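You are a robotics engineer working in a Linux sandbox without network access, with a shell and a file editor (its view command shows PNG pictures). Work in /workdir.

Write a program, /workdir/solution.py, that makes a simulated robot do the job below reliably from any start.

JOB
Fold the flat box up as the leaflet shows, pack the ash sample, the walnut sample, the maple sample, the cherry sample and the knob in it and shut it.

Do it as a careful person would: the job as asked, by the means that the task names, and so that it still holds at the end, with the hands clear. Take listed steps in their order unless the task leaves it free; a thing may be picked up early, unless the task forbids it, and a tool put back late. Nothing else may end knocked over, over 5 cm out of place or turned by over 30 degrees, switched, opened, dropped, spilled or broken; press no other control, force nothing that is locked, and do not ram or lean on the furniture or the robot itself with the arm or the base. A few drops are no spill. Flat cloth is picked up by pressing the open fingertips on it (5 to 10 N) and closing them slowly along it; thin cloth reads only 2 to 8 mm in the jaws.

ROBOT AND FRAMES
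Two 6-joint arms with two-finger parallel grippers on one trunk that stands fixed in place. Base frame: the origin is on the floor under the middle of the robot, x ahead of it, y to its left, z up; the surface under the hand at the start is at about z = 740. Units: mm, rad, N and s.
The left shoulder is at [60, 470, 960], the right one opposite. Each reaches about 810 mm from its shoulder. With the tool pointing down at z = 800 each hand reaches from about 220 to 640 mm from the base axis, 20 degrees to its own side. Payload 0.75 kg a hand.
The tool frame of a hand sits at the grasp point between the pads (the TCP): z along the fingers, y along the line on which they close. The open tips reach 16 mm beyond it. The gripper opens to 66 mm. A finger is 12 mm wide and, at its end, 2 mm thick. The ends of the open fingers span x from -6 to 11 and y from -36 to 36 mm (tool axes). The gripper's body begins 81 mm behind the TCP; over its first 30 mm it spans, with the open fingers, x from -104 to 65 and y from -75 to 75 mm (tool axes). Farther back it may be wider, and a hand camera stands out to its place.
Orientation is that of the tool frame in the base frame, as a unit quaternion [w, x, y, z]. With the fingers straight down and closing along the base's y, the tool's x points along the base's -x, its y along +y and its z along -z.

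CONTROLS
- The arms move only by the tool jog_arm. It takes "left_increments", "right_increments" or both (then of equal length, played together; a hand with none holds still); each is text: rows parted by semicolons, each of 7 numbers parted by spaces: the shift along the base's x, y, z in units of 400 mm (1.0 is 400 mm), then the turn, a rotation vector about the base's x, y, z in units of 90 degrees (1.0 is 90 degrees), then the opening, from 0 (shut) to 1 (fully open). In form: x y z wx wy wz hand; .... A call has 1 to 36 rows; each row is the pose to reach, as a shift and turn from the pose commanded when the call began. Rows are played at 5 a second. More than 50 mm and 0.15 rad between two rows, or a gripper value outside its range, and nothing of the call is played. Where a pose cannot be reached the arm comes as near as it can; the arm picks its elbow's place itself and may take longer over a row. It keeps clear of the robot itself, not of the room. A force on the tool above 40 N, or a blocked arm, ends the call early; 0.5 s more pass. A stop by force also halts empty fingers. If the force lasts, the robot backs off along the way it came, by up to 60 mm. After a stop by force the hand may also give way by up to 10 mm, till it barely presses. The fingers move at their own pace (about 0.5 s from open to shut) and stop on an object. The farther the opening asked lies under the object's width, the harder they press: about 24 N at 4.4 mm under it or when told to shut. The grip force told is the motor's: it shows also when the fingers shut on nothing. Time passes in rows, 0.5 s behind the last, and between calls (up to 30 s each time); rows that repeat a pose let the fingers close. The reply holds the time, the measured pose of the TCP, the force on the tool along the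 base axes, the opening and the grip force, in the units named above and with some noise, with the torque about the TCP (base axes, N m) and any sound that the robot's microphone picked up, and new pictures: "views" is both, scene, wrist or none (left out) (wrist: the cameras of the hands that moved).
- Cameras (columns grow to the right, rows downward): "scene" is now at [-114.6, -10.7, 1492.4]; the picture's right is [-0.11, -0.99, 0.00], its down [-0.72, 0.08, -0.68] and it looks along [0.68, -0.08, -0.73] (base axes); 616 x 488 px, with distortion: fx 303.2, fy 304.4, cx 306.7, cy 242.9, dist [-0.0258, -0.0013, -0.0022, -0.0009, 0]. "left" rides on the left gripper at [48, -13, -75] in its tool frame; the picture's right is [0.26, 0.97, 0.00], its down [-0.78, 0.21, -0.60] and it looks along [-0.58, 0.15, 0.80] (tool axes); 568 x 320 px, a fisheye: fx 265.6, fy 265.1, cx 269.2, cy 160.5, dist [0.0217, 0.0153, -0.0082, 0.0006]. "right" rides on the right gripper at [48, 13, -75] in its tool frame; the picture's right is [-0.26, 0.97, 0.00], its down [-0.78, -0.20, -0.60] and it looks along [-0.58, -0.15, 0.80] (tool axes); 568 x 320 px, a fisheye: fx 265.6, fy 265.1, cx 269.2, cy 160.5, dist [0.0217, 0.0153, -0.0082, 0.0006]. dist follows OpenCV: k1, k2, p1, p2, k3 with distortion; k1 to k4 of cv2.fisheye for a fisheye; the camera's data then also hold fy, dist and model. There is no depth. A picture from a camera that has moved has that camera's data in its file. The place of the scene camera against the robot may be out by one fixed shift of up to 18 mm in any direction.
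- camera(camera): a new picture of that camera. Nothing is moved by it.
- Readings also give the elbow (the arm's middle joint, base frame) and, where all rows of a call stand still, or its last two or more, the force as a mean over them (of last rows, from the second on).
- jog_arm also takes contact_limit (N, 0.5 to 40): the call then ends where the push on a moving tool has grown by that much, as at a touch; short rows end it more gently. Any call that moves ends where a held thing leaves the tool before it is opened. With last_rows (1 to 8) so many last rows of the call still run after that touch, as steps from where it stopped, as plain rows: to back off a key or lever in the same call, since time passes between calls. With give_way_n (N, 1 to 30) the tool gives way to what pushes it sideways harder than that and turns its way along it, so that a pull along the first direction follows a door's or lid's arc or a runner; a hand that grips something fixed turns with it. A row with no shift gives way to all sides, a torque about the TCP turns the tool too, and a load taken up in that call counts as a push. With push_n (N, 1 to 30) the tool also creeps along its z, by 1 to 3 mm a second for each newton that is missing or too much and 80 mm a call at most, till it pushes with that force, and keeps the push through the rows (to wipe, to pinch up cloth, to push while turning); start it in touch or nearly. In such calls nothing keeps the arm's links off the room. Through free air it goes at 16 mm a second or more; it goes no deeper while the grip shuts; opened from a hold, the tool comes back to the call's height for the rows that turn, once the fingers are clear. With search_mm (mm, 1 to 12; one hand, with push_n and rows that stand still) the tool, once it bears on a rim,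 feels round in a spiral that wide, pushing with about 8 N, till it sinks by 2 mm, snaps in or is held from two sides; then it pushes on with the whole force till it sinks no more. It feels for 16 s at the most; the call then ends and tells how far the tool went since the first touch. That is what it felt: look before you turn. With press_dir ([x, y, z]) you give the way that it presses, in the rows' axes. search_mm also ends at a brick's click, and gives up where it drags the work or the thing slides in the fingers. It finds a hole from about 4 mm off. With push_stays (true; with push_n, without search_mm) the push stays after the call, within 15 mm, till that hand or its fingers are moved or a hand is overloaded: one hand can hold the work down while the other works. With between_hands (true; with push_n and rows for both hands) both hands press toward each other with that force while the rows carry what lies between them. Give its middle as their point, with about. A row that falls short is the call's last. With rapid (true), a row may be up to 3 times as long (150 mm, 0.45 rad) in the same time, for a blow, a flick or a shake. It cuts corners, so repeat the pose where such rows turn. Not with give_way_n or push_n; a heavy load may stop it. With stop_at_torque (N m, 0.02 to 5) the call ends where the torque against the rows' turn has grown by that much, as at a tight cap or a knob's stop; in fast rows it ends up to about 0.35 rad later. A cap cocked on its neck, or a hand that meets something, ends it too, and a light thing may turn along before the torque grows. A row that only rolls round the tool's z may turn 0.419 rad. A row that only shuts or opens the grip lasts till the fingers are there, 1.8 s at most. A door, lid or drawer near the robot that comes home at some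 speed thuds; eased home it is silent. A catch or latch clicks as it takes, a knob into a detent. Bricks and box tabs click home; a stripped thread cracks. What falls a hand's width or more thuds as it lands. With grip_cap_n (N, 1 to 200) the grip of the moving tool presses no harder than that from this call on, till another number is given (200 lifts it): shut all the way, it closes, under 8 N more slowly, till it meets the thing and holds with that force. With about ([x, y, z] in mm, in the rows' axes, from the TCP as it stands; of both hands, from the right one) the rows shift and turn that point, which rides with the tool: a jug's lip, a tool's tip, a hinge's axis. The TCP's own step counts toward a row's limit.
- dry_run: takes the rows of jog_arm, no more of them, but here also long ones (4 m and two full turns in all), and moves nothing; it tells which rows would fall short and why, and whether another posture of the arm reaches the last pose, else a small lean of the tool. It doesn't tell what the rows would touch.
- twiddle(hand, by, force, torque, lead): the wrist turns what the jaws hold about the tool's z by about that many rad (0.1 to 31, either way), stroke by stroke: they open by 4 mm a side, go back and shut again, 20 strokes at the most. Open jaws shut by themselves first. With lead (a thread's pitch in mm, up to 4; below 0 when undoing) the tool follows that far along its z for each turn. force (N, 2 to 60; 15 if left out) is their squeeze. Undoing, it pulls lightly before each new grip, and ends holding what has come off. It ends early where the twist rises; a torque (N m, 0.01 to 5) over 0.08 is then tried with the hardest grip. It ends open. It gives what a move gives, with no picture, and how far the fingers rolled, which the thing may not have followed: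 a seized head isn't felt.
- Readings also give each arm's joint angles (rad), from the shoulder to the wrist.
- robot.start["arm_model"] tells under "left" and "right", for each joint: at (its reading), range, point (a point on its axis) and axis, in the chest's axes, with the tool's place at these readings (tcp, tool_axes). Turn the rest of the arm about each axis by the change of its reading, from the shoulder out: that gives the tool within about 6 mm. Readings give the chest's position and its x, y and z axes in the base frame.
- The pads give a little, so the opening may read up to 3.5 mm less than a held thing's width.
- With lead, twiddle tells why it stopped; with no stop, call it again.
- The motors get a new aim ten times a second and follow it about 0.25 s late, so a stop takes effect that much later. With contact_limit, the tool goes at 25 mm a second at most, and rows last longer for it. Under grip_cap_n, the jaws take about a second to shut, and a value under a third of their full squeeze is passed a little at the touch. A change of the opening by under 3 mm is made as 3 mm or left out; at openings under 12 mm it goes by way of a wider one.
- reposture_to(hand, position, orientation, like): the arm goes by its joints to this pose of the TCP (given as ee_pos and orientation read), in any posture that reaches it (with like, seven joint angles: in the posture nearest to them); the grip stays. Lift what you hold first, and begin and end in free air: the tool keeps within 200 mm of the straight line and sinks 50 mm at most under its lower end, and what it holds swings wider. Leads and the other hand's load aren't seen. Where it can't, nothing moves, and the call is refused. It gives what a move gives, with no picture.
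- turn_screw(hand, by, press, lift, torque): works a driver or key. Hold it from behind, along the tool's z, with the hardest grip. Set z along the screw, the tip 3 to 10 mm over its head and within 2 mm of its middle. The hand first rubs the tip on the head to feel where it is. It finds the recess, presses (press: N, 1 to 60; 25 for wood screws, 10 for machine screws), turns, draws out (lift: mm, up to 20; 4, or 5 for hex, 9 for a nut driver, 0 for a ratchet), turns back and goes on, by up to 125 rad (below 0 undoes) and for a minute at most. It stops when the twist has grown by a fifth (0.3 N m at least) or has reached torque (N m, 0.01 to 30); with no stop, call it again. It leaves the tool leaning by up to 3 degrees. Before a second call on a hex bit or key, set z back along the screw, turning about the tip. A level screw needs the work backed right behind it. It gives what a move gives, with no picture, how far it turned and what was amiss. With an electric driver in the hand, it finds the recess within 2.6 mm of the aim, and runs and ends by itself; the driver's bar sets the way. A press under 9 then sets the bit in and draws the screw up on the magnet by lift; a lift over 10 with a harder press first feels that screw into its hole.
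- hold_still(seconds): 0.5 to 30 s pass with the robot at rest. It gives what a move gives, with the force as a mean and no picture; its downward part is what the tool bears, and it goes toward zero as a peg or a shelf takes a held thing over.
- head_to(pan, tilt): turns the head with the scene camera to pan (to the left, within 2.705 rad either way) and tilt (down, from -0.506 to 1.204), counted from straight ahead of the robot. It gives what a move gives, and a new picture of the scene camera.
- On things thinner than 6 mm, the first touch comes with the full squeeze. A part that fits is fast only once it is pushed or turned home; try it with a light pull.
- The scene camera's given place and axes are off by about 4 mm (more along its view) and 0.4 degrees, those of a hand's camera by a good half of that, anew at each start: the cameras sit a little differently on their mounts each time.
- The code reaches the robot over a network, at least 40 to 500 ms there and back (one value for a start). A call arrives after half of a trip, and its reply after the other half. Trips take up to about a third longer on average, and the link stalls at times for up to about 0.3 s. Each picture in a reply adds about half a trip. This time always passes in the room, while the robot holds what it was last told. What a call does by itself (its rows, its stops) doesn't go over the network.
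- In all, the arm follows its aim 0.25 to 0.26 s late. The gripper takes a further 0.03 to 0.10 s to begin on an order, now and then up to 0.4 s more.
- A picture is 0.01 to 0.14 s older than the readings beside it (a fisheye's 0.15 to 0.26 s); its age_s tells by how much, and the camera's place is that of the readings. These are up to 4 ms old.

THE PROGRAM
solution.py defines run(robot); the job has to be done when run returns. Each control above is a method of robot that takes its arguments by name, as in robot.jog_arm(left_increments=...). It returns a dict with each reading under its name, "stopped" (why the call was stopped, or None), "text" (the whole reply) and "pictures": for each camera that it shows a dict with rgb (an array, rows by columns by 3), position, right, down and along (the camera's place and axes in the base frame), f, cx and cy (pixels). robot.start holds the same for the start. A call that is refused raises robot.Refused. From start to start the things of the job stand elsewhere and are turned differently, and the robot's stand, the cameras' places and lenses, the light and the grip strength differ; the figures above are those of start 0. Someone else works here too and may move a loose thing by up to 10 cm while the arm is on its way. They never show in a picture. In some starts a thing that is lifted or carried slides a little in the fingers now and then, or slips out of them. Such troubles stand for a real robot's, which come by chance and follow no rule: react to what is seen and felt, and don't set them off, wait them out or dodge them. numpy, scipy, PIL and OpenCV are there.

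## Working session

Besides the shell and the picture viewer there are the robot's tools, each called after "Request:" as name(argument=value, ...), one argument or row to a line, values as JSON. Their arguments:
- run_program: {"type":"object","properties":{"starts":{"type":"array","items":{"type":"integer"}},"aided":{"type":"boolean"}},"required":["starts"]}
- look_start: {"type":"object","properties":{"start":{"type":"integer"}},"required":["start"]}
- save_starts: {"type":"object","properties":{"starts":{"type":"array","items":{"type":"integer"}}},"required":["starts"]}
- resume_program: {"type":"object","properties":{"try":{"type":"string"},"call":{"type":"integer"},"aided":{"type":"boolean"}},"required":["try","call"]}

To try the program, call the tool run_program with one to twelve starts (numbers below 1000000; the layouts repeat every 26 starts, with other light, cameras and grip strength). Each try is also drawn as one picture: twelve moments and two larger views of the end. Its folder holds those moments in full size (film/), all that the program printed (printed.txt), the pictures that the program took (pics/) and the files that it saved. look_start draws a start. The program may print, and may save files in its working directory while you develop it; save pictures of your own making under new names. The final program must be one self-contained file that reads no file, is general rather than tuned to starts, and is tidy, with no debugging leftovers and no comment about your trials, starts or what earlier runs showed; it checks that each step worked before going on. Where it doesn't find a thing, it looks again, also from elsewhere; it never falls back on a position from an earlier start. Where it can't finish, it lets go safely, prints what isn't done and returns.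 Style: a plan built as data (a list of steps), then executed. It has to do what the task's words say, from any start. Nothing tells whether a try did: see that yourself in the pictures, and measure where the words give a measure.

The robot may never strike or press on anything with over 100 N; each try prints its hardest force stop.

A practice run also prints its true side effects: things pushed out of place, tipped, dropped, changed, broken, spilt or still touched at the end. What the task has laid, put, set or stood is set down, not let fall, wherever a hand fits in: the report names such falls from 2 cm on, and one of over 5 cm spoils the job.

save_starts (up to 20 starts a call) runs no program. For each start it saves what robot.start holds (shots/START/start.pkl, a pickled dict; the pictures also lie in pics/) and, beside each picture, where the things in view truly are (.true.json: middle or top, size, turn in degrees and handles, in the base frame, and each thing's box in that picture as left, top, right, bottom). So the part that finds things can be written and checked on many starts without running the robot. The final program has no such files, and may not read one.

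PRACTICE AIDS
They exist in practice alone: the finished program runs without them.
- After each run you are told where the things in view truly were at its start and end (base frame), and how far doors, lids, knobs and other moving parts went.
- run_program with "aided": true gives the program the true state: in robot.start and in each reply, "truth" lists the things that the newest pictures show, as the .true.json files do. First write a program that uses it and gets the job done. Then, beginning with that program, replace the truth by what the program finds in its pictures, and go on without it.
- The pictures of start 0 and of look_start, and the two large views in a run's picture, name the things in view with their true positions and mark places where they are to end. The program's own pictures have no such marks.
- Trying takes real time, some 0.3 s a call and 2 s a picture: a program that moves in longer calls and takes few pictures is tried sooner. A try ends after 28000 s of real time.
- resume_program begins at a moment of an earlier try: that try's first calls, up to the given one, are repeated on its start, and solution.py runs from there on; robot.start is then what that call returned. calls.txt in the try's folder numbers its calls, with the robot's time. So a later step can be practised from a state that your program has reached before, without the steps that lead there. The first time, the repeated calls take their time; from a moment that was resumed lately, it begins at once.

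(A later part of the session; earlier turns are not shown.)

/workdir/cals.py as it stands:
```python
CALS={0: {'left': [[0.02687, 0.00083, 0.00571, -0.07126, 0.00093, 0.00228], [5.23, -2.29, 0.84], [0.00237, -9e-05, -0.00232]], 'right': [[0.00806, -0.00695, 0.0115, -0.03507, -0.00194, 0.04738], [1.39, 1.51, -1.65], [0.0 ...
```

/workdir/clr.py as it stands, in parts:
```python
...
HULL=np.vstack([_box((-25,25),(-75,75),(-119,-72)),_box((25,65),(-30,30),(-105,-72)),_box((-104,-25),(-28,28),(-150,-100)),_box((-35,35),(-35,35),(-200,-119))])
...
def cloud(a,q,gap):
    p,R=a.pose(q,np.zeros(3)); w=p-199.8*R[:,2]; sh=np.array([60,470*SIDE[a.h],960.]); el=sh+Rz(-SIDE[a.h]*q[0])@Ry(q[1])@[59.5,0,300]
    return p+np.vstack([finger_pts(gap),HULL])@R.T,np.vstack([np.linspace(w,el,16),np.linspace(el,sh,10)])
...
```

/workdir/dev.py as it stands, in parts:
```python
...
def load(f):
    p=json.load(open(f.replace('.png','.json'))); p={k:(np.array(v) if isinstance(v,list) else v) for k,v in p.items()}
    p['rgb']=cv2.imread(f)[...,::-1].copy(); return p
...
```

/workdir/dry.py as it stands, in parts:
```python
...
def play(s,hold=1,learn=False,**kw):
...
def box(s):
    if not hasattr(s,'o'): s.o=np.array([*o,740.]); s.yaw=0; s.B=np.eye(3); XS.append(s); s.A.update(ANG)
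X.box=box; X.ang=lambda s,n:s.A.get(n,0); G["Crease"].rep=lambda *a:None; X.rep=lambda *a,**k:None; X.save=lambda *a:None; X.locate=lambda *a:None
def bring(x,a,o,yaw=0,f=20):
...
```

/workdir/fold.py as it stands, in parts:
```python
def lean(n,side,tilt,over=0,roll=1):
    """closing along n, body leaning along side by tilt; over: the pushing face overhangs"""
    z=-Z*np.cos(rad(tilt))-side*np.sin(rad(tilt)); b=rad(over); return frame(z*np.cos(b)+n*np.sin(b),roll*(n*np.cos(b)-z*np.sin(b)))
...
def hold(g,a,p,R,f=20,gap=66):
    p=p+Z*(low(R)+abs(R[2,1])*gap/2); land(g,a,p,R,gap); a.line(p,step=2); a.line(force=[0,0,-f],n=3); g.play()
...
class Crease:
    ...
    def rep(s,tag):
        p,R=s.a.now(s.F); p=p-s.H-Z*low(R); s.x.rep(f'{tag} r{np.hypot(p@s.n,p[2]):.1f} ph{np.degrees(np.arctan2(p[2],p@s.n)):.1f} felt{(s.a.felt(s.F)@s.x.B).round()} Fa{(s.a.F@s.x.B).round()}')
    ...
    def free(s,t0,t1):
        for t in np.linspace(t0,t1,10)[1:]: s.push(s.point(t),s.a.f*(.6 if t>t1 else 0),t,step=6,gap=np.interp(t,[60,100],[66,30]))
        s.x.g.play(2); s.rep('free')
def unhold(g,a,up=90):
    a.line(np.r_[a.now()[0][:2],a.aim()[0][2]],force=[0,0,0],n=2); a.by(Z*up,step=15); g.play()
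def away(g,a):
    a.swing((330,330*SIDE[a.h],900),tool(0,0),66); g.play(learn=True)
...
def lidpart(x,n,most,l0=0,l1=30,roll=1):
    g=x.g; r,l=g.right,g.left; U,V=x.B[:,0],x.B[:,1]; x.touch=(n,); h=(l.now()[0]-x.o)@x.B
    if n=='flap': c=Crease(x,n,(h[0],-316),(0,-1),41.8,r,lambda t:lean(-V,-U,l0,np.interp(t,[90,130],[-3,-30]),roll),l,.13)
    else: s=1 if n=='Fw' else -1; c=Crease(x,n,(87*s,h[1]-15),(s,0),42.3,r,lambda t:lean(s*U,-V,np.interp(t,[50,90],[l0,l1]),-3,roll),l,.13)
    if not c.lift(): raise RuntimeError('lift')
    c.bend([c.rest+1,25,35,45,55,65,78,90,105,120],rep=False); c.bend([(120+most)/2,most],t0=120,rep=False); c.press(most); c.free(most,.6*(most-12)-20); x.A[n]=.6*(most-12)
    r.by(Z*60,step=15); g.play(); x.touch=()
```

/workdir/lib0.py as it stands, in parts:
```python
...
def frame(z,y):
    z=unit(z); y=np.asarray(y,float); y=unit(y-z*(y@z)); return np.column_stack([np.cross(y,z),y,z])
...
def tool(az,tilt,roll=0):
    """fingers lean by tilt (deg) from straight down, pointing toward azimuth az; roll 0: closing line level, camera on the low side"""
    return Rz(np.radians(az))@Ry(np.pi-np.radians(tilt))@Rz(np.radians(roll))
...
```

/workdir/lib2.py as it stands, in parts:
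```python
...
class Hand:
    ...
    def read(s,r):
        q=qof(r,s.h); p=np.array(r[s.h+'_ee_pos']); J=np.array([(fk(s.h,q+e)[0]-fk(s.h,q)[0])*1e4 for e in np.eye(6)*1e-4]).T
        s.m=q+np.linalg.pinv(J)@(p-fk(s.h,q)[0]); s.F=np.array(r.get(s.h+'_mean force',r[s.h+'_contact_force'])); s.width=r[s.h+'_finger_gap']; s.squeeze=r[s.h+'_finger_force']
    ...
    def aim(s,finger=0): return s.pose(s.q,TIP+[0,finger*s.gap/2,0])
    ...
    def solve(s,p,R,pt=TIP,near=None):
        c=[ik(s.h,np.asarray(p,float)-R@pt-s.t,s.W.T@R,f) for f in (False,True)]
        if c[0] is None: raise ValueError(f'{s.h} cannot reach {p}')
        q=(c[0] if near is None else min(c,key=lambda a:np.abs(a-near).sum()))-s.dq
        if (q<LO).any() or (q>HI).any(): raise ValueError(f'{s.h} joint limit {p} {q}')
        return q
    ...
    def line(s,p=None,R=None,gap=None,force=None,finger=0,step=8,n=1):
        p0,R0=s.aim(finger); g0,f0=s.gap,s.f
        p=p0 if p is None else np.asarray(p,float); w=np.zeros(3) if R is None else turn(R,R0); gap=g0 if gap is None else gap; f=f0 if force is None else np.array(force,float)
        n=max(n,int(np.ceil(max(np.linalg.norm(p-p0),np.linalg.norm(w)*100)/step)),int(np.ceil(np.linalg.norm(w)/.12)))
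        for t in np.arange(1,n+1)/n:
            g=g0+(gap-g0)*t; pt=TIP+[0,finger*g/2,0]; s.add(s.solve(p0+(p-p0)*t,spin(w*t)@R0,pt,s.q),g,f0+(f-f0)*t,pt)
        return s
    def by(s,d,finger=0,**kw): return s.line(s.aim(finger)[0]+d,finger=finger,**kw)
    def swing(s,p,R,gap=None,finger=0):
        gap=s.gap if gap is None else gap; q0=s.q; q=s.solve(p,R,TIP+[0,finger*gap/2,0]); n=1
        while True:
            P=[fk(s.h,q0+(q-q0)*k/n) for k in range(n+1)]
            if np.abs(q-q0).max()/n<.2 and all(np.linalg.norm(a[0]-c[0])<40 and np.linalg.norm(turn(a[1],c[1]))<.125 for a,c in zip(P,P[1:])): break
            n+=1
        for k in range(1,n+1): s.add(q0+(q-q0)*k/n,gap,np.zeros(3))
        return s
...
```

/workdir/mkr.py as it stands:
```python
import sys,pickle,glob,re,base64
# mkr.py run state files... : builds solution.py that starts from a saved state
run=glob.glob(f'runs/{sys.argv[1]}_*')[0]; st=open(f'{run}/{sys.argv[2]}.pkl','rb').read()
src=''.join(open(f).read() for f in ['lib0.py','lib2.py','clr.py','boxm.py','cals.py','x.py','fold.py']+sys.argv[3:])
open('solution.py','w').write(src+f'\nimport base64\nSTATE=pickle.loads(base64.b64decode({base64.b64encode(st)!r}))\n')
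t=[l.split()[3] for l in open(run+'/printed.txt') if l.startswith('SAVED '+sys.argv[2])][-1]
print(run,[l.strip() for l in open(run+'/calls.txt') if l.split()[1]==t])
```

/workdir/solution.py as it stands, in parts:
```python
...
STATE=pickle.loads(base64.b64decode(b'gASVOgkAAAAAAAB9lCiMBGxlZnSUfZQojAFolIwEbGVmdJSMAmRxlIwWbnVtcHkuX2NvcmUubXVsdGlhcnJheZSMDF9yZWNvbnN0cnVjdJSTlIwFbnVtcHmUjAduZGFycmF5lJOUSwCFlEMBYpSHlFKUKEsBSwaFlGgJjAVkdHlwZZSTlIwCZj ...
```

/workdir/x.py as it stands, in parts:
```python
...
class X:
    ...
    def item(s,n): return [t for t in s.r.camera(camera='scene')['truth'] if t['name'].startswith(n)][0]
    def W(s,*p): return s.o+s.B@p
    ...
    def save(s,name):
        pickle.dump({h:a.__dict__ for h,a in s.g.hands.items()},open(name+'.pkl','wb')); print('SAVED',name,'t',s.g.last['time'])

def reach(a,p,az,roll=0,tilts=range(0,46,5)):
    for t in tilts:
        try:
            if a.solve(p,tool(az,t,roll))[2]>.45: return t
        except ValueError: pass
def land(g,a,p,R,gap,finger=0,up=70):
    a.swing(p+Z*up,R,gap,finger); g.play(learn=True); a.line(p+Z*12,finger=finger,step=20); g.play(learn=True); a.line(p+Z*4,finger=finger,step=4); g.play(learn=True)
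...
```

View /workdir/pics/m.png

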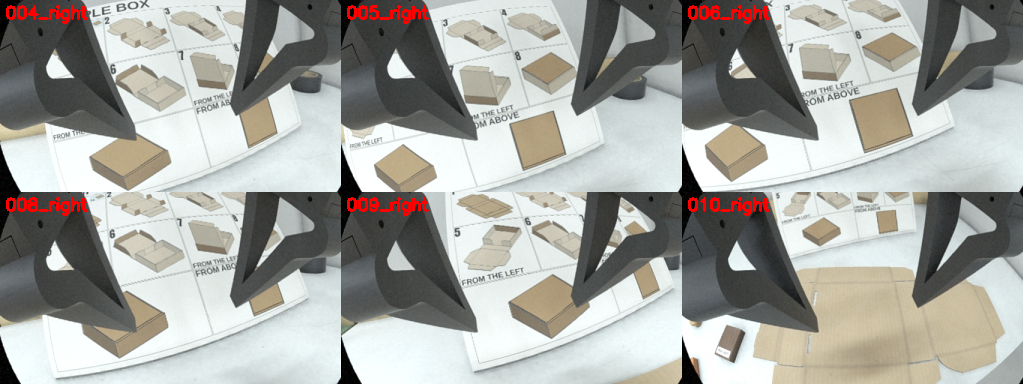

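```bash
cd /workdir && cat >> fold.py <<'EOF'
def chain(x,b,lam,d,off=0):
    e=lambda a:-x.B[:,1]*np.cos(rad(a))+Z*np.sin(rad(a))
    return x.W(0,-91.5,1.5)+51.3*e(b)+d*e(b+lam)+off*e(b+lam+90)
def liftlid(x,top=45):
    g=x.g; r=g.right; U,V=x.B[:,0],x.B[:,1]; x.touch=('flap','lid','bw'); e=lambda a:-V*np.cos(rad(a))+Z*np.sin(rad(a))
    def at(b):
        f=np.interp(b,[0,top],[85,78]); return chain(x,b,0,173.2)+16*e(b+f)-20*U,frame(-e(b+f),-V)
    p,R=at(0); r.swing(p+Z*60,R,40); g.play(learn=True); r.line(p); r.line(gap=0,n=3); g.play(2); x.rep('flap gripped',r)
    for part in (range(3,22,3),range(24,top+1,3)):
        for b in part: r.line(*at(b),force=2*e(b)+e(b+90),step=12)
        g.play(); x.rep(f'lifted {b}',r)
    for b in range(top,20,-4): r.line(*at(b),force=[0,0,0],step=15)
    r.line(gap=40,n=3); r.by(-r.aim()[1][:,2]*50,step=15); g.play(); x.rep('let go',r); x.A['bw']=19
def lidtip(x,R,b,lam,d):
    n=x.B[:,1]*np.sin(rad(b+lam))+Z*np.cos(rad(b+lam)); return chain(x,b,lam,d,-1.5)-R[:,0]*5*np.clip(R[:,0]@n*3,-1,1)
def raiselid(x,b0,d1=150):
    g=x.g; r=g.right; U,V=x.B[:,0],x.B[:,1]; x.touch=('flap','lid','bw'); R=lean(U,-V,52,0,1); b0=max(7,b0-12)
    p=lidtip(x,R,b0,0,150); r.swing(p-V*70+Z*90,R,50); r.line(p-V*60,step=25); g.play(learn=True); r.line(p,step=10); g.play(); x.rep('under',r)
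    for part in (np.arange(b0,45,3),range(45,70,3),range(72,91,3)):
        for b in part: r.line(lidtip(x,R,b,0,np.interp(b,[60,90],[150,d1])),step=12)
        if len(part): g.play(); x.rep(f'raised {b}',r)
    return R
def pack(x):
    g=x.g; l=g.left
    for n,u,v in (('ash',-41,-41),('walnut',-41,36),('maple',17,-41),('cherry',17,36),('knob',63,0)):
        t=x.item(n); kn=n=='knob'; w=34 if kn else 48; h=14 if kn else 8; p=np.array([*t['centre'][:2],740.+h]); az=0 if kn else (t['yaw']+180+90)%180-180; az=az+180 if az<-135 else az; tilt=reach(l,p,az,tilts=range(0,16,5))
        land(g,l,p,tool(az,tilt),w+16); l.line(p,step=3); l.line(gap=w-7,n=3); g.play(2); l.by(Z*85,step=15); q=x.W(u,v,3+h); l.line(q+Z*82,tool(x.yaw+(0 if kn else -90),tilt),step=25); g.play(learn=True)
        l.line(q+Z*22,step=15); g.play(learn=True); l.line(q+Z*4,step=6); g.play(learn=True); l.line(q,step=2); l.line(gap=w+4,n=3); g.play(); l.by(Z*85,step=15); g.play(); print(n,((np.array(x.item(n)['centre'])-x.o)@x.B),x.item(n)['yaw'])
EOF
cat > e15.py <<'EOF'
def run(robot):
    x=X(robot,21,STATE); g=x.g; r=g.right; l=g.left; U,V=x.B[:,0],x.B[:,1]
    lidpart(x,'Fw',171,12,roll=1); x.box(); away(g,r); unhold(g,l,20)
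    hold(g,l,x.W(35,-200,3),lean(U,V,40,0,-1),gap=20); x.box()
    lidpart(x,'Nw',171,0,roll=-1); x.box(); away(g,r); unhold(g,l,20); x.save('s10')
    hold(g,l,x.W(0,-190,3),lean(U,V,40,0,-1),gap=40); x.box()
    lidpart(x,'flap',160,0,roll=-1); x.box(); away(g,r); unhold(g,l,110); x.save('s11')
    hold(g,l,x.W(0,-10,3),lean(U,V,18,0,1),f=12); x.box()
    liftlid(x); x.save('s12'); R=raiselid(x,19); 
    for b in range(85,29,-5): r.line(lidtip(x,R,b,0,150),step=20)
    r.by(-V*50,step=20); g.play(); x.rep('rest',r); x.A['bw']=45; unhold(g,l); x.box(); x.save('s13')
    pack(x); x.save('s14')
EOF
python3 - <<'EOF'
s=open('/workdir/dry.py').read()
s=s.replace("X.box=box;","X.item=lambda s,n:dict(centre=[dict(ash=472,walnut=541,maple=607,cherry=333,knob=404)[n],305,749],yaw=179); X.box=box;")
open('/workdir/dry.py','w').write(s)
EOF
python3 mkr.py 040 s9 e15.py && python3 dry.py 422,124 Ns=88,Fs=88,fw=90,Nbe=90,Fbe=90,top=90,Nfe=90,Ffe=90 | grep -v "be 10"
```

```text
runs/040_start21 ['257 572.9 s jog_arm']
dry ok
bend<lidpart<run:4 clearance 18
liftlid<run:8 jump right [0.02, 0.14, 0.28, 0.06, 0.17, 0.06]
liftlid<run:8 near limit right ([0.83, 0.63, 0.38, -0.45, 1.42, -2.39], [0.96, 1.06, 1.33, -0.24, 2.18, -2.29])
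raiselid<run:8 low body right 8
pack<run:11 left finger near Ns 4
```

```bash
cd /workdir && sed -i 's/def liftlid(x,top=45)/def liftlid(x,top=42)/; s/\[85,78\]/[85,71]/; s/b0=max(7,b0-12)/b0=max(9,b0-12)/' fold.py && python3 mkr.py 040 s9 e15.py && python3 dry.py 422,124 Ns=88,Fs=88,fw=90,Nbe=90,Fbe=90,top=90,Nfe=90,Ffe=90 | grep -v "be 10"
```

```text
runs/040_start21 ['257 572.9 s jog_arm']
dry ok
bend<lidpart<run:4 clearance 18
pack<run:11 left finger near Ns 4
```

Request:
resume_program(
  try="040_start21",
  call=257,
  aided=true,
)

```text
start 21: the program ran to its end; ended at 917 s after 177 calls; force stops 0; side effects: none; picture: runs/041_start21/film.png
truly, at the start (base frame, mm): flat box middle [431.0, -215.0, 741.0], turned -179.0 degrees; ash sample middle [331.0, 35.0, 749.0], turned -56.0 degrees; flat box inside top [432.0, -216.0, 743.0], turned -179.0 degrees; walnut sample middle [426.0, 51.0, 749.0], turned -94.0 degrees; maple sample middle [598.0, 55.0, 749.0], turned -74.0 degrees; cherry sample middle [415.0, 126.0, 749.0], turned -91.0 degrees; knob middle [515.0, 127.0, 754.0], turned -86.0 degrees; flat box right front ear middle [313.0, -98.0, 741.0], turned to -0.0 degrees (shut 90.0, open 0.0); flat box front wall middle [430.0, -97.0, 741.0], turned to -0.0 degrees (shut 90.0, open 0.0); flat box wall top middle [430.0, -68.0, 741.0], turned to -0.0 degrees (shut 90.0, open 0.0); flat box right side middle [314.0, -216.0, 741.0], turned to 0.0 degrees (shut 90.0, open 0.0); flat box inner wall middle [429.0, -40.0, 741.0], turned to -0.0 degrees (shut 90.0, open 0.0); flat box left front ear middle [547.0, -96.0, 741.0], turned to -0.0 degrees (shut 90.0, open 0.0); flat box right back ear middle [316.0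, -333.0, 741.0], turned to 0.0 degrees (shut 90.0, open 0.0); flat box left side middle [549.0, -213.0, 741.0], turned to 0.0 degrees (shut 90.0, open 0.0); flat box back wall middle [433.0, -332.0, 741.0], turned to -0.0 degrees (shut 90.0, open 0.0)
truly, at the end (base frame, mm): flat box middle [424.0, 132.0, 741.0], turned -179.0 degrees; ash sample middle [383.0, 92.0, 752.0], turned -179.0 degrees; flat box inside top [424.0, 131.0, 743.0], turned -179.0 degrees; walnut sample middle [380.0, 168.0, 752.0], turned -179.0 degrees; maple sample middle [445.0, 92.0, 752.0], turned -179.0 degrees; cherry sample middle [440.0, 167.0, 752.0], turned -180.0 degrees; knob middle [485.0, 137.0, 757.0], turned -138.0 degrees; flat box lid flap middle [429.0, -136.0, 876.0], turned to 78.0 degrees (shut 90.0, open 0.0); flat box left side middle [515.0, 134.0, 767.0], turned to 90.3 degrees (shut 90.0, open 0.0); flat box left back ear middle [488.0, 46.0, 767.0], turned to 90.7 degrees (shut 90.0, open 0.0); flat box wall top middle [422.0, 221.0, 793.0], turned to 88.3 degrees (shut 90.0, open 0.0); flat box lid middle [428.0, -77.0, 803.0], turned to 28.8 degrees (shut 90.0, open 0.0); flat box inner wall middle [422.0, 217.0, 768.0], turned to 90.9 degrees (shut 90.0, open 0.0); flat box front wall middle [422.0, 224.0, 767.0], turned to 89.4 degrees (shut 90.0, open 0.0); flat box right lid wing middle [340.0, -70.0, 821.0], turned to 88.3 degrees (shut 90.0, open 0.0); flat box back wall middle [426.0, 16.0, 746.0], turned to 9.4 degrees (shut 90.0, open 0.0)
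truly, parts that move: flat box right front ear turns from 90 (shut) to 0 (open) degrees: -0 at the start, -0 to 89.9 on the way, 89.6 at the end; flat box front wall turns from 90 (shut) to 0 (open) degrees: -0 at the start, -0 to 89.7 on the way, 89.4 at the end; flat box wall top turns from 90 (shut) to 0 (open) degrees: -0 at the start, -0 to 89.5 on the way, 88.3 at the end; flat box right side turns from 90 (shut) to 0 (open) degrees: 0 at the start, 0 to 90.3 on the way, 90.1 at the end; flat box inner wall turns from 90 (shut) to 0 (open) degrees: -0 at the start, -0 to 99.5 on the way, 90.9 at the end; flat box left front ear turns from 90 (shut) to 0 (open) degrees: -0 at the start, -0 to 89.9 on the way, 89.6 at the end; flat box right back ear turns from 90 (shut) to 0 (open) degrees: 0 at the start, 0 to 92.7 on the way, 92.5 at the end; flat box left side turns from 90 (shut) to 0 (open) degrees: 0 at the start, 0 to 90.4 on the way, 90.3 at the end
edge r42.7 ph-2.3 felt[-11.  -1.  -2.] Fa[21.  3. -1.] box [422, 124, 742] 180  Nbe=93 Fbe=91 Ns=90 Fs=90
back r51.0 ph-0.2 felt[ 0.  1. -0.] Fa[-6. -5.  2.] box [423, 124, 742] 179  Fw=14
pressed 0 est172 r34.0 ph169.3 felt[ 1.  1. -5.] Fa[1. 1. 5.] box [423, 124, 742] 179  Fw=169
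free r33.5 ph67.6 felt[ 2.  2. -2.] Fa[-5. -3.  1.] box [423, 124, 742] 179  Fw=89
edge r42.6 ph-2.7 felt[11.  1. -4.] Fa[-21.  -3.   7.] box [423, 124, 742] 179  
back r48.3 ph1.7 felt[-1. -1.  0.] Fa[1. 1. 2.] box [423, 124, 742] 179  Nw=12
pressed 0 est171 r35.0 ph168.2 felt[-1. -2. -3.] Fa[-3. -1.  5.] box [423, 124, 742] 179  Nw=168
free r35.3 ph73.2 felt[-1. -1. -0.] Fa[-2. -3.  1.] box [423, 124, 742] 179  Nw=88
SAVED s10 t 690.1
edge r44.1 ph-2.9 felt[ 2. 12. -5.] Fa[ -0. -19.   6.] box [423, 125, 742] 179  
back r50.2 ph3.7 felt[ 2.  1. -5.] Fa[1. 0. 1.] box [423, 125, 742] 179  flap=14
pressed 0 est160 r33.0 ph156.9 felt[ 1.  1. -4.] Fa[-3. -2.  5.] box [422, 125, 742] 179  flap=158
free r32.5 ph57.6 felt[1. 1. 0.] Fa[ 3.  3. -1.] box [422, 125, 742] 179  flap=82
SAVED s11 t 749.1
flap gripped r[ -22.4 -318.4   14.7] F[-1. -1.  2.] g1.8/31.3 box [422, 127, 741] 179  flap=86 in=91 fw=89 top=88
lifted 21 r[ -22.  -299.8   96. ] F[-4. -1. -2.] g1.8/31.2 box [422, 127, 741] 179  flap=76 lid=10
lifted 42 r[ -21.4 -253.4  164. ] F[-6. -7. -2.] g1.8/31.2 box [422, 127, 741] 179  flap=69 lid=12
let go r[ -21.1 -288.9  148.3] F[ 0. -0. -2.] g40.4/0.2 box [422, 127, 741] 179  bw=5 Ffe=90
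SAVED s12 t 780.7
under r[  10.8 -316.3   23.4] F[ -4. -15.   4.] g50.4/0.7 box [424, 131, 741] -179  flap=78 lid=-2
raised 42 r[  14.4 -258.1  136.4] F[ 2. -6.  2.] g50.0/0.0 box [424, 133, 741] -179  lid=34
raised 69 r[   3.3 -172.7  184.1] F[-2. -4.  2.] g50.2/0.0 box [424, 133, 741] -179  lid=58
raised 90 r[  -0.7 -100.1  193. ] F[-3. -3.  0.] g50.4/0.1 box [424, 133, 741] -179  lid=72
rest r[  -0.9 -320.7   96.5] F[ 3.  2. -3.] g50.4/0.0 box [424, 133, 741] -179  bw=10
SAVED s13 t 808.5
ash [-41.9 -39.6  12. ] -179.0
walnut [-39.5  36.4  12. ] -179.0
maple [ 20.1 -40.8  12. ] -179.0
cherry [16.5 34.3 12. ] -180.0
knob [60.9  3.5 17. ] -138.0
SAVED s14 t 915.9
```

```bash
cd /workdir
cat > t1.py <<'EOF'
exec(''.join(open(f).read() for f in ['lib0.py','lib2.py','clr.py','boxm.py','cals.py']))
st=pickle.load(open('shots/21/start.pkl','rb')); r=Hand('right',st,[np.zeros(6),np.zeros(3),np.zeros(3)]); l=Hand('left',st,[np.zeros(6),np.zeros(3),np.zeros(3)])
U,V=np.eye(3)[:2]; e=lambda a:-V*np.cos(rad(a))+Z*np.sin(rad(a))
for oy in (122,90,60):
  o=np.array([420,oy,740.])
  for u in (-55,-20):
    for sk in (30,45,55,65):
      for roll in (1,-1):
        top=None; low=99; q=None; cl=99
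        for b in range(0,101,2):
            f=np.interp(b,[0,30],[85,72]); p=o+[u,-91.5,1.5]+224*e(b)+20*e(b+f); R=frame(-e(b+f)*np.cos(rad(sk))+U*np.sin(rad(sk)),roll*e(b+f+90))
            try: q=r.solve(p,R,near=q)
            except ValueError: break
            if q[2]<.4 or q[1]>1.17 or q[4]>2.12 or abs(q[5])>2.95: break
            B=cloud(r,q,0)[0][-len(HULL):]; low=min(low,B[:,2].min()-740,np.maximum(B[:,0]-220,B[:,2]-833).min()); top=b; qq=q
        if top: print(oy,u,sk,roll,'top',top,'low',round(low),qq.round(2).tolist())
EOF
python3 t1.py
```

```text
122 -55 30 1 top 64 low 30 [1.22, 1.03, 0.46, -0.88, 2.05, 0.73]
122 -55 30 -1 top 64 low -10 [1.23, 0.99, 0.54, -0.86, 2.03, -2.37]
122 -55 45 1 top 72 low 14 [1.31, 1.08, 0.46, -1.12, 1.96, 0.63]
122 -55 45 -1 top 72 low -39 [1.31, 1.04, 0.54, -1.1, 1.94, -2.47]
122 -55 55 1 top 78 low -4 [1.35, 1.1, 0.5, -1.26, 1.87, 0.57]
122 -55 55 -1 top 78 low -52 [1.35, 1.06, 0.58, -1.24, 1.86, -2.53]
122 -55 65 -1 top 86 low -50 [1.39, 1.13, 0.53, -1.39, 1.78, -2.66]
122 -20 30 1 top 62 low 64 [1.16, 1.06, 0.41, -0.88, 2.0, 0.69]
122 -20 30 -1 top 62 low 10 [1.17, 1.01, 0.5, -0.86, 1.98, -2.4]
122 -20 45 1 top 70 low 30 [1.25, 1.08, 0.46, -1.11, 1.89, 0.63]
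122 -20 45 -1 top 70 low -13 [1.25, 1.04, 0.55, -1.09, 1.88, -2.47]
122 -20 55 1 top 76 low 9 [1.29, 1.09, 0.51, -1.24, 1.8, 0.58]
122 -20 55 -1 top 76 low -17 [1.29, 1.05, 0.6, -1.23, 1.79, -2.51]
122 -20 65 -1 top 84 low -28 [1.33, 1.12, 0.55, -1.38, 1.71, -2.63]
90 -55 30 1 top 68 low 30 [1.22, 0.96, 0.62, -0.9, 2.04, 0.75]
90 -55 30 -1 top 70 low -10 [1.23, 1.03, 0.49, -0.94, 2.1, -2.46]
90 -55 45 1 top 78 low 14 [1.31, 1.09, 0.48, -1.17, 1.99, 0.55]
90 -55 45 -1 top 78 low -39 [1.31, 1.05, 0.56, -1.16, 1.98, -2.54]
90 -55 55 -1 top 86 low -52 [1.36, 1.15, 0.46, -1.33, 1.92, -2.7]
90 -55 65 -1 top 92 low -50 [1.39, 1.1, 0.62, -1.42, 1.78, -2.7]
90 -20 30 1 top 66 low 64 [1.16, 0.97, 0.58, -0.9, 1.98, 0.71]
90 -20 30 -1 top 68 low 10 [1.17, 1.05, 0.44, -0.94, 2.05, -2.5]
90 -20 45 1 top 76 low 30 [1.25, 1.09, 0.47, -1.17, 1.93, 0.55]
90 -20 45 -1 top 76 low -13 [1.25, 1.05, 0.56, -1.15, 1.91, -2.54]
90 -20 55 -1 top 84 low -17 [1.3, 1.14, 0.47, -1.32, 1.85, -2.69]
90 -20 65 -1 top 90 low -28 [1.33, 1.09, 0.64, -1.41, 1.72, -2.68]
60 -55 30 1 top 74 low 30 [1.22, 1.0, 0.57, -0.98, 2.1, 0.65]
60 -55 30 -1 top 74 low -10 [1.23, 0.97, 0.63, -0.96, 2.09, -2.46]
60 -55 45 -1 top 84 low -39 [1.31, 1.07, 0.57, -1.21, 2.01, -2.62]
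60 -55 55 -1 top 92 low -52 [1.36, 1.14, 0.52, -1.37, 1.93, -2.75]
60 -55 65 -1 top 100 low -50 [1.39, 1.16, 0.57, -1.47, 1.81, -2.84]
60 -20 30 1 top 72 low 64 [1.16, 1.02, 0.52, -0.98, 2.05, 0.61]
60 -20 30 -1 top 72 low 10 [1.17, 0.99, 0.59, -0.96, 2.03, -2.49]
60 -20 45 1 top 82 low 30 [1.25, 1.11, 0.47, -1.23, 1.96, 0.47]
60 -20 45 -1 top 82 low -13 [1.25, 1.06, 0.56, -1.21, 1.94, -2.62]
60 -20 55 -1 top 90 low -17 [1.3, 1.13, 0.52, -1.36, 1.86, -2.74]
60 -20 65 -1 top 98 low -28 [1.33, 1.15, 0.58, -1.47, 1.74, -2.81]
```

```bash
cd /workdir && python3 - <<'EOF'
s=open('fold.py').read()
a=s.index('def liftlid'); b=s.index('def pack')
s=s[:a]+'''def liftlid(x,top=66,skew=42):
    g=x.g; r=g.right; U,V=x.B[:,0],x.B[:,1]; x.touch=('flap','lid','bw'); e=lambda a:-V*np.cos(rad(a))+Z*np.sin(rad(a))
    def at(b):
        f=np.interp(b,[0,30],[85,75]); return chain(x,b,0,172.8)+22*e(b+f)-10*U,frame(-e(b+f)*np.cos(rad(skew))+U*np.sin(rad(skew)),e(b+f+90))
    p,R=at(0); r.swing(p-R[:,2]*60,R,40); g.play(learn=True); r.line(p); r.line(gap=0,n=3); g.play(2); x.rep('flap gripped',r)
    for part in (range(3,34,3),range(36,top+1,3)):
        for b in part: r.line(*at(b),force=2*e(b)+e(b+90),step=12)
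        g.play(); x.box(); x.rep(f'lifted {b}',r); print({k:x.A[k] for k in ('bw','lid','flap') if k in x.A})
    for b in range(top,29,-4): r.line(*at(b),force=[0,0,0],step=15)
    r.line(gap=50,n=3); r.by(-r.aim()[1][:,2]*60,step=15); g.play(); x.box(); x.rep('let go',r); print({k:x.A[k] for k in ('bw','lid','flap') if k in x.A})
def lidtip(x,R,b,lam,d):
    n=x.B[:,1]*np.sin(rad(b+lam))+Z*np.cos(rad(b+lam)); return chain(x,b,lam,d,-1.5)-R[:,0]*5*np.clip(R[:,0]@n*3,-1,1)
def raiselid(x,b0,b1=99):
    g=x.g; r=g.right; U,V=x.B[:,0],x.B[:,1]; x.touch=('flap','lid','bw'); R=lean(U,-V,57,0,1); e=lambda a:-V*np.cos(rad(a))+Z*np.sin(rad(a))
    at=lambda b,ov:x.W(0,-91.5,1.5)+225*e(b)-1.5*e(b+90)-ov*e(max(b,45.5))-R[:,0]*5
    p=at(b0-8,28); p[2]=max(p[2],740+36); r.swing(p-V*70+Z*90,R,50); r.line(p-V*60,step=25); g.play(learn=True); r.line(p,step=10); g.play(); x.rep('under',r)
    for part in (np.arange(b0-2,50,3),range(51,76,3),range(78,b1+1,3)):
        for b in part: r.line(at(b,np.interp(b,[b0,b1],[28,14])),step=12,force=e(b))
        if len(part): g.play(); x.box(); x.rep(f'raised {b}',r); print({k:x.A[k] for k in ('bw','lid','flap') if k in x.A})
    return at
'''+s[b:]
open('fold.py','w').write(s)
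EOF
cat > e15.py <<'EOF'
def run(robot):
    x=X(robot,21,STATE); g=x.g; r=g.right; l=g.left; U,V=x.B[:,0],x.B[:,1]
    hold(g,l,x.W(0,10,3),lean(U,V,18,0,1),f=12); x.box()
    liftlid(x); x.save('s12'); at=raiselid(x,22)
    for b in range(95,29,-5): r.line(at(b,14),step=20,force=[0,0,0])
    r.by(-V*50,step=20); g.play(); x.box(); x.rep('rest',r); print(x.A); unhold(g,l); x.box(); x.save('s13')
    pack(x); x.save('s14')
EOF
python3 mkr.py 041 s11 e15.py && python3 dry.py 422,124 Ns=88,Fs=88,fw=90,Nbe=90,Fbe=90,top=90,Nfe=90,Ffe=90,Nw=88,Fw=88,flap=82,bw=0,lid=0
```

```text
runs/041_start21 ['355 749.1 s jog_arm']
FAIL right cannot reach [412.  -41.6 960.1] [('run', ''), ('liftlid', '')]
```

```bash
cd /workdir && sed -i 's/def liftlid(x,top=66,skew=42)/def liftlid(x,top=63,skew=45)/; s/22\*e(b+f)-10\*U/22*e(b+f)-22*U/; s/\[0,30\],\[85,75\]/[0,30],[85,72]/' fold.py && python3 mkr.py 041 s11 e15.py && python3 dry.py 422,124 Ns=88,Fs=88,fw=90,Nbe=90,Fbe=90,top=90,Nfe=90,Ffe=90,Nw=88,Fw=88,flap=82,bw=0,lid=0
```

```text
runs/041_start21 ['355 749.1 s jog_arm']
dry ok
raiselid<run:3 low body right 10
pack<run:6 left finger near Ns 4
```

Request:
resume_program(
  try="041_start21",
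  call=355,
  aided=true,
)

```text
start 21: the program ran to its end; ended at 917 s after 86 calls; force stops 0; side effects: none; picture: runs/042_start21/film.png
truly, at the start (base frame, mm): flat box middle [431.0, -215.0, 741.0], turned -179.0 degrees; ash sample middle [331.0, 35.0, 749.0], turned -56.0 degrees; flat box inside top [432.0, -216.0, 743.0], turned -179.0 degrees; walnut sample middle [426.0, 51.0, 749.0], turned -94.0 degrees; maple sample middle [598.0, 55.0, 749.0], turned -74.0 degrees; cherry sample middle [415.0, 126.0, 749.0], turned -91.0 degrees; knob middle [515.0, 127.0, 754.0], turned -86.0 degrees; flat box right front ear middle [313.0, -98.0, 741.0], turned to -0.0 degrees (shut 90.0, open 0.0); flat box front wall middle [430.0, -97.0, 741.0], turned to -0.0 degrees (shut 90.0, open 0.0); flat box wall top middle [430.0, -68.0, 741.0], turned to -0.0 degrees (shut 90.0, open 0.0); flat box right side middle [314.0, -216.0, 741.0], turned to 0.0 degrees (shut 90.0, open 0.0); flat box inner wall middle [429.0, -40.0, 741.0], turned to -0.0 degrees (shut 90.0, open 0.0); flat box left front ear middle [547.0, -96.0, 741.0], turned to -0.0 degrees (shut 90.0, open 0.0); flat box right back ear middle [316.0, -333.0, 741.0], turned to 0.0 degrees (shut 90.0, open 0.0); flat box left side middle [549.0, -213.0, 741.0], turned to 0.0 degrees (shut 90.0, open 0.0); flat box back wall middle [433.0, -332.0, 741.0], turned to -0.0 degrees (shut 90.0, open 0.0)
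truly, at the end (base frame, mm): flat box middle [422.0, 127.0, 741.0], turned 179.0 degrees; ash sample middle [381.0, 85.0, 752.0], turned 179.0 degrees; flat box inside top [422.0, 125.0, 743.0], turned 179.0 degrees; walnut sample middle [383.0, 165.0, 752.0], turned 179.0 degrees; maple sample middle [439.0, 85.0, 752.0], turned 179.0 degrees; cherry sample middle [440.0, 162.0, 752.0], turned 178.0 degrees; knob middle [484.0, 127.0, 757.0], turned -139.0 degrees; flat box lid flap middle [417.0, -149.0, 881.0], turned to 72.7 degrees (shut 90.0, open 0.0); flat box left side middle [513.0, 125.0, 767.0], turned to 90.3 degrees (shut 90.0, open 0.0); flat box left back ear middle [483.0, 38.0, 767.0], turned to 90.8 degrees (shut 90.0, open 0.0); flat box wall top middle [424.0, 215.0, 793.0], turned to 88.3 degrees (shut 90.0, open 0.0); flat box inner wall middle [424.0, 212.0, 768.0], turned to 90.9 degrees (shut 90.0, open 0.0); flat box lid middle [418.0, -81.0, 815.0], turned to -0.4 degrees (shut 90.0, open 0.0); flat box front wall middle [424.0, 219.0, 767.0], turned to 89.4 degrees (shut 90.0, open 0.0); flat box back wall middle [420.0, 14.0, 755.0], turned to 32.4 degrees (shut 90.0, open 0.0); flat box left lid wing middle [505.0, -75.0, 834.0], turned to 89.1 degrees (shut 90.0, open 0.0)
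truly, parts that move: flat box right front ear turns from 90 (shut) to 0 (open) degrees: -0 at the start, -0 to -0 on the way, -0 at the end; flat box front wall turns from 90 (shut) to 0 (open) degrees: -0 at the start, -0 to 89.4 on the way, 89.4 at the end; flat box wall top turns from 90 (shut) to 0 (open) degrees: -0 at the start, -0 to 88.4 on the way, 88.3 at the end; flat box right side turns from 90 (shut) to 0 (open) degrees: 0 at the start, 0 to 90.3 on the way, 90.2 at the end; flat box inner wall turns from 90 (shut) to 0 (open) degrees: -0 at the start, -0 to 90.9 on the way, 90.9 at the end; flat box left front ear turns from 90 (shut) to 0 (open) degrees: -0 at the start, -0 to -0 on the way, -0 at the end; flat box right back ear turns from 90 (shut) to 0 (open) degrees: 0 at the start, 0 to 92.6 on the way, 92.5 at the end; flat box left side turns from 90 (shut) to 0 (open) degrees: 0 at the start, 0 to 90.4 on the way, 90.3 at the end
flap gripped r[ -18.3 -317.9   23. ] F[-2. -2.  2.] g1.8/31.1 box [422, 127, 741] 179  flap=86 in=91 fw=89 top=88 Fs=90 Ns=90 Nw=88 Fbe=91
lifted 33 r[ -20.7 -274.   145. ] F[-1. -0. -2.] g1.8/30.7 box [422, 127, 741] 179  flap=69 lid=11
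{'bw': 0.0, 'lid': 11.1, 'flap': 69.2}
lifted 63 r[ -21.6 -178.2  216. ] F[-3. -8. -1.] g1.8/30.9 box [422, 127, 741] 179  Nbe=92
{'bw': 54.3, 'lid': 11.5, 'flap': 70.3}
let go r[ -64.2 -269.4  178.7] F[ 1.  1. -2.] g49.8/0.1 box [422, 127, 741] 179  bw=15 flap=73 lid=-1
{'bw': 15.2, 'lid': 11.5, 'flap': 70.3}
SAVED s12 t 784.3
under r[   0.5 -293.9   34.9] F[-3. -2.  1.] g49.8/0.1 box [422, 127, 741] 179  
raised 47 r[   0.9 -234.6  141.7] F[-1. -1. -2.] g49.8/0.1 box [422, 127, 741] 179  lid=6 Fw=89
{'bw': 15.2, 'lid': 5.8, 'flap': 72.7}
raised 75 r[   2.4 -149.9  195.3] F[-3. -4.  0.] g49.8/0.0 box [422, 127, 741] 179  lid=10 bw=68
{'bw': 68.3, 'lid': 9.7, 'flap': 72.7}
raised 99 r[  0.5 -62.7 204.3] F[-4. -5.  0.] g49.8/0.0 box [422, 127, 741] 179  lid=12 bw=90
{'bw': 90.5, 'lid': 12.2, 'flap': 72.7}
rest r[   0.9 -330.7   97.9] F[ 3.  0. -2.] g49.8/0.0 box [422, 127, 741] 179  bw=32 lid=-0
{'lid': 12.2, 'bw': 32.5, 'Nbe': 92.5, 'Nw': 88.3, 'Fw': 89.1, 'flap': 72.7, 'Ns': 90.2, 'Fs': 90.3, 'top': 88.3, 'in': 90.9, 'fw': 89.4, 'Fbe': 90.8}
SAVED s13 t 809.9
ash [-39.1 -41.7  12. ] 178.0
walnut [-38.8  37.3  12. ] 179.0
maple [ 17.9 -41.5  12. ] 179.0
cherry [17.3 35.5 12. ] 178.0
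knob [62.   1.5 17. ] -139.0
SAVED s14 t 916.2
```

```bash
cd /workdir
cat >> fold.py <<'EOF'
def shut(x,d=100):
    g=x.g; r,l=g.right,g.left; U,V=x.B[:,0],x.B[:,1]; e=lambda a:-V*np.cos(rad(a))+Z*np.sin(rad(a)); x.touch=('flap','lid','bw','top','fw','in')
    def st(tag): x.box(); x.rep(tag,r,l); print('    ',{k:x.A.get(k) for k in ('bw','lid','flap','Nw','Fw','Nbe','Fbe')})
    RL=lean(U,V,50,0,1); hold(g,l,x.W(0,88,54),RL,f=8,gap=60)
    raiselid(x,32); x.touch=('flap','lid','bw','top','fw','in'); Rr=lambda lam:lean(U,-V,np.interp(lam,[20,70],[57,45]),0,1)
    r.line(lidtip(x,Rr(12),90,8,d),step=10,force=[0,0,0])
    for part in (range(12,37,3),range(39,56,2)):
        for lam in part: r.line(lidtip(x,Rr(lam),90,lam,d+lam/20),Rr(lam),force=e(90+lam),step=8)
        g.play(); st(f'lam {lam}')
    l.line(force=[0,0,0],n=2); l.line(x.W(0,112,80),step=8); g.play(learn=True)
    for lam in range(57,73,2): r.line(lidtip(x,Rr(lam),90,lam,d+lam/20),Rr(lam),force=e(90+lam),step=8)
    g.play(); st(f'lam {lam}'); x.save('s15')
def tuckflap(x,d=100):
    g=x.g; r,l=g.right,g.left; U,V=x.B[:,0],x.B[:,1]; e=lambda a:-V*np.cos(rad(a))+Z*np.sin(rad(a)); x.touch=('flap','lid','bw','top','fw','in'); Rr=lambda lam:lean(U,-V,45,0,1)
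    def st(tag): x.box(); x.rep(tag,r,l); print('    ',{k:x.A.get(k) for k in ('bw','lid','flap','Nw','Fw','Nbe','Fbe')})
    fl=lambda lam,f:chain(x,90,lam,173.2)+27*e(90+lam+f)-4.5*e(180+lam+f)
    for f in (70,80,90,100,108): l.line(fl(71,f),step=4,force=-V*3*(f>75))
    g.play(2); st('flap in')
    for lam in range(72,81): r.line(lidtip(x,Rr(lam),90,lam,d+lam/20),force=e(90+lam)-2*Z,step=20); l.line(fl(lam,108)+Z*(lam-71)*.4,step=20)
    g.play(2); st('lowered')
    l.line(x.W(0,110,75),force=[0,0,0]); g.play(); st('left off')
    for lam in range(81,91): r.line(lidtip(x,Rr(lam),90,lam,d+lam/20),force=e(90+lam)-4*Z,step=20)
    g.play(2); st('down')
    l.line(x.W(0,100,85)); l.line(x.W(0,72,80)); l.line(x.W(0,72,58),step=4); l.line(force=[0,0,-10],n=3); g.play(2); st('pressed')
    r.by(Z*40-V*30,force=[0,0,0]); g.play(); st('right off'); l.by(Z*50,force=[0,0,0],step=5); g.play(); st('left off'); away(g,l); away(g,r); g.last=x.r.hold_still(seconds=5); st('end')
EOF
cat > e16.py <<'EOF'
def run(robot):
    x=X(robot,21,STATE); shut(x); tuckflap(x)
EOF
python3 mkr.py 042 s14 e16.py && python3 dry.py 422,124 Ns=88,Fs=88,fw=90,Nbe=90,Fbe=90,top=90,Nfe=90,Ffe=90,Nw=88,Fw=88,flap=82,bw=0,lid=0
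```

```text
runs/042_start21 ['439 916.2 s jog_arm']
dry ok
tuckflap<run:1 near limit right ([0.91, 1.13, 0.64, 0.6, 0.81, 2.08], [0.91, 1.17, 0.67, 0.61, 0.83, 2.09])
```

Request:
resume_program(
  try="042_start21",
  call=439,
  aided=true,
)

```text
start 21: the program ran to its end; ended at 991 s after 38 calls; force stops 0; side effects: none; picture: runs/043_start21/film.png
truly, at the start (base frame, mm): flat box middle [431.0, -215.0, 741.0], turned -179.0 degrees; ash sample middle [331.0, 35.0, 749.0], turned -56.0 degrees; flat box inside top [432.0, -216.0, 743.0], turned -179.0 degrees; walnut sample middle [426.0, 51.0, 749.0], turned -94.0 degrees; maple sample middle [598.0, 55.0, 749.0], turned -74.0 degrees; cherry sample middle [415.0, 126.0, 749.0], turned -91.0 degrees; knob middle [515.0, 127.0, 754.0], turned -86.0 degrees; flat box right front ear middle [313.0, -98.0, 741.0], turned to -0.0 degrees (shut 90.0, open 0.0); flat box front wall middle [430.0, -97.0, 741.0], turned to -0.0 degrees (shut 90.0, open 0.0); flat box wall top middle [430.0, -68.0, 741.0], turned to -0.0 degrees (shut 90.0, open 0.0); flat box right side middle [314.0, -216.0, 741.0], turned to 0.0 degrees (shut 90.0, open 0.0); flat box inner wall middle [429.0, -40.0, 741.0], turned to -0.0 degrees (shut 90.0, open 0.0); flat box left front ear middle [547.0, -96.0, 741.0], turned to -0.0 degrees (shut 90.0, open 0.0); flat box right back ear middle [316.0, -333.0, 741.0], turned to 0.0 degrees (shut 90.0, open 0.0); flat box left side middle [549.0, -213.0, 741.0], turned to 0.0 degrees (shut 90.0, open 0.0); flat box back wall middle [433.0, -332.0, 741.0], turned to -0.0 degrees (shut 90.0, open 0.0)
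truly, at the end (base frame, mm): flat box middle [419.0, 121.0, 741.0], turned 179.0 degrees; flat box wall top middle [421.0, 209.0, 793.0], turned to 88.4 degrees (shut 90.0, open 0.0); flat box front wall middle [421.0, 213.0, 767.0], turned to 89.4 degrees (shut 90.0, open 0.0); flat box inner wall middle [421.0, 206.0, 768.0], turned to 90.8 degrees (shut 90.0, open 0.0); flat box lid flap middle [421.0, 201.0, 765.0], turned to 85.4 degrees (shut 90.0, open 0.0); flat box right side middle [328.0, 123.0, 767.0], turned to 90.2 degrees (shut 90.0, open 0.0); flat box right lid wing middle [332.0, 118.0, 769.0], turned to 88.1 degrees (shut 90.0, open 0.0); flat box lid middle [419.0, 114.0, 789.0], turned to 94.4 degrees (shut 90.0, open 0.0); flat box left lid wing middle [507.0, 115.0, 769.0], turned to 88.9 degrees (shut 90.0, open 0.0); flat box left side middle [511.0, 119.0, 767.0], turned to 90.3 degrees (shut 90.0, open 0.0); flat box right back ear middle [354.0, 34.0, 767.0], turned to 89.5 degrees (shut 90.0, open 0.0); flat box back wall middle [417.0, 28.0, 767.0], turned to 87.6 degrees (shut 90.0, open 0.0); flat box left back ear middle [480.0, 31.0, 767.0], turned to 89.5 degrees (shut 90.0, open 0.0)
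truly, parts that move: flat box right front ear turns from 90 (shut) to 0 (open) degrees: -0 at the start, -0 to -0 on the way, -0 at the end; flat box front wall turns from 90 (shut) to 0 (open) degrees: -0 at the start, -0 to 90.5 on the way, 89.4 at the end; flat box wall top turns from 90 (shut) to 0 (open) degrees: -0 at the start, -0 to 88.4 on the way, 88.4 at the end; flat box right side turns from 90 (shut) to 0 (open) degrees: 0 at the start, 0 to 90.2 on the way, 90.2 at the end; flat box inner wall turns from 90 (shut) to 0 (open) degrees: -0 at the start, -0 to 90.9 on the way, 90.8 at the end; flat box left front ear turns from 90 (shut) to 0 (open) degrees: -0 at the start, -0 to -0 on the way, -0 at the end; flat box right back ear turns from 90 (shut) to 0 (open) degrees: 0 at the start, 0 to 92.5 on the way, 89.5 at the end; flat box left side turns from 90 (shut) to 0 (open) degrees: 0 at the start, 0 to 90.3 on the way, 90.3 at the end
g49.8/0.0 l[-1.9 92.6 53.2] F[-1.  1.  8.] g60.4/0.1 box [422, 127, 742] 179  lid=35 bw=90 Fbe=91 Nbe=92
     {'bw': 90.5, 'lid': 35.5, 'flap': 72.7, 'Nw': 88.3, 'Fw': 89.1, 'Nbe': 92.5, 'Fbe': 90.8}
lam 55 r[  1.7  -8.6 113.7] F[-4. -7.  0.] g49.8/0.0 l[-1.9 92.6 53.2] F[1. 0. 9.] g60.4/0.4 box [422, 127, 741] 179  lid=55
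     {'bw': 90.5, 'lid': 54.8, 'flap': 72.7, 'Nw': 88.3, 'Fw': 89.1, 'Nbe': 92.5, 'Fbe': 90.8}
lam 71 r[ 0.7  6.6 89. ] F[-5. -7.  2.] g49.8/0.2 l[ -3.  107.9  78.8] F[ 2. -1. -3.] g60.2/0.0 box [422, 127, 741] 179  lid=71
     {'bw': 90.5, 'lid': 71.2, 'flap': 72.7, 'Nw': 88.3, 'Fw': 89.1, 'Nbe': 92.5, 'Fbe': 90.8}
SAVED s15 t 952.3
flap in r[-1.2 14.5 88. ] F[-5. -7.  2.] g49.8/0.1 l[ 0.3 78.1 85.1] F[-3.  3.  2.] g60.2/0.1 box [422, 120, 741] 179  flap=89 lid=78 bw=86 Nbe=89
     {'bw': 86.0, 'lid': 78.1, 'flap': 89.3, 'Nw': 88.3, 'Fw': 89.1, 'Nbe': 89.4, 'Fbe': 89.4}
lowered r[-1.9 19.  84.1] F[ -6. -12.  11.] g50.0/0.1 l[ 2.1 84.1 60.8] F[-3.  6.  2.] g60.2/0.0 box [422, 117, 741] 179  flap=97 lid=75 bw=90
     {'bw': 90.5, 'lid': 75.4, 'flap': 97.0, 'Nw': 88.2, 'Fw': 88.9, 'Nbe': 90.1, 'Fbe': 90.1}
left off r[-2.3 17.9 72.7] F[-1. -1.  2.] g49.8/0.5 l[ -1.  110.2  73.9] F[ 5. -0. -3.] g60.2/0.0 box [422, 117, 741] 179  lid=83 flap=94
     {'bw': 89.3, 'lid': 82.8, 'flap': 94.3, 'Nw': 88.2, 'Fw': 88.9, 'Nbe': 90.1, 'Fbe': 90.1}
down r[-3.3 15.3 53.3] F[-3. -4.  6.] g49.8/0.1 l[ -1.1 110.3  73.9] F[ 3. -1. -3.] g60.2/0.1 box [422, 117, 741] 179  lid=93 flap=88
     {'bw': 89.6, 'lid': 92.6, 'flap': 87.5, 'Nw': 88.2, 'Fw': 88.9, 'Nbe': 90.1, 'Fbe': 90.1}
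pressed r[-3.3 15.3 53.3] F[-3. -4.  6.] g49.8/0.1 l[-2.7 71.3 54.5] F[ 2. -3. 11.] g60.0/0.1 box [422, 117, 741] 179  
     {'bw': 89.6, 'lid': 92.6, 'flap': 87.5, 'Nw': 88.2, 'Fw': 88.9, 'Nbe': 90.1, 'Fbe': 90.1}
right off r[ -1.7 -17.2  88.1] F[ 5.  7. -2.] g49.8/0.1 l[-2.9 71.3 54.5] F[ 2. -2. 13.] g60.0/0.0 box [422, 117, 741] 179  flap=85 lid=94 bw=88
     {'bw': 87.6, 'lid': 94.5, 'flap': 85.3, 'Nw': 88.1, 'Fw': 88.9, 'Nbe': 89.5, 'Fbe': 89.5}
left off r[  0.8 -20.8  88.1] F[ 5.  6. -1.] g49.8/0.1 l[  1.8  66.7 107.2] F[ 1. -0. -2.] g60.2/0.0 box [419, 121, 741] 179  
     {'bw': 87.6, 'lid': 94.4, 'flap': 85.4, 'Nw': 88.1, 'Fw': 88.9, 'Nbe': 89.5, 'Fbe': 89.5}
end r[ -82.3 -455.1  162. ] F[ 2.  2. -0.] g66.0/0.0 l[-95.2 205.5 162.7] F[ 3. -1. -1.] g66.0/0.0 box [419, 121, 741] 179  
     {'bw': 87.6, 'lid': 94.4, 'flap': 85.4, 'Nw': 88.1, 'Fw': 88.9, 'Nbe': 89.5, 'Fbe': 89.5}
```

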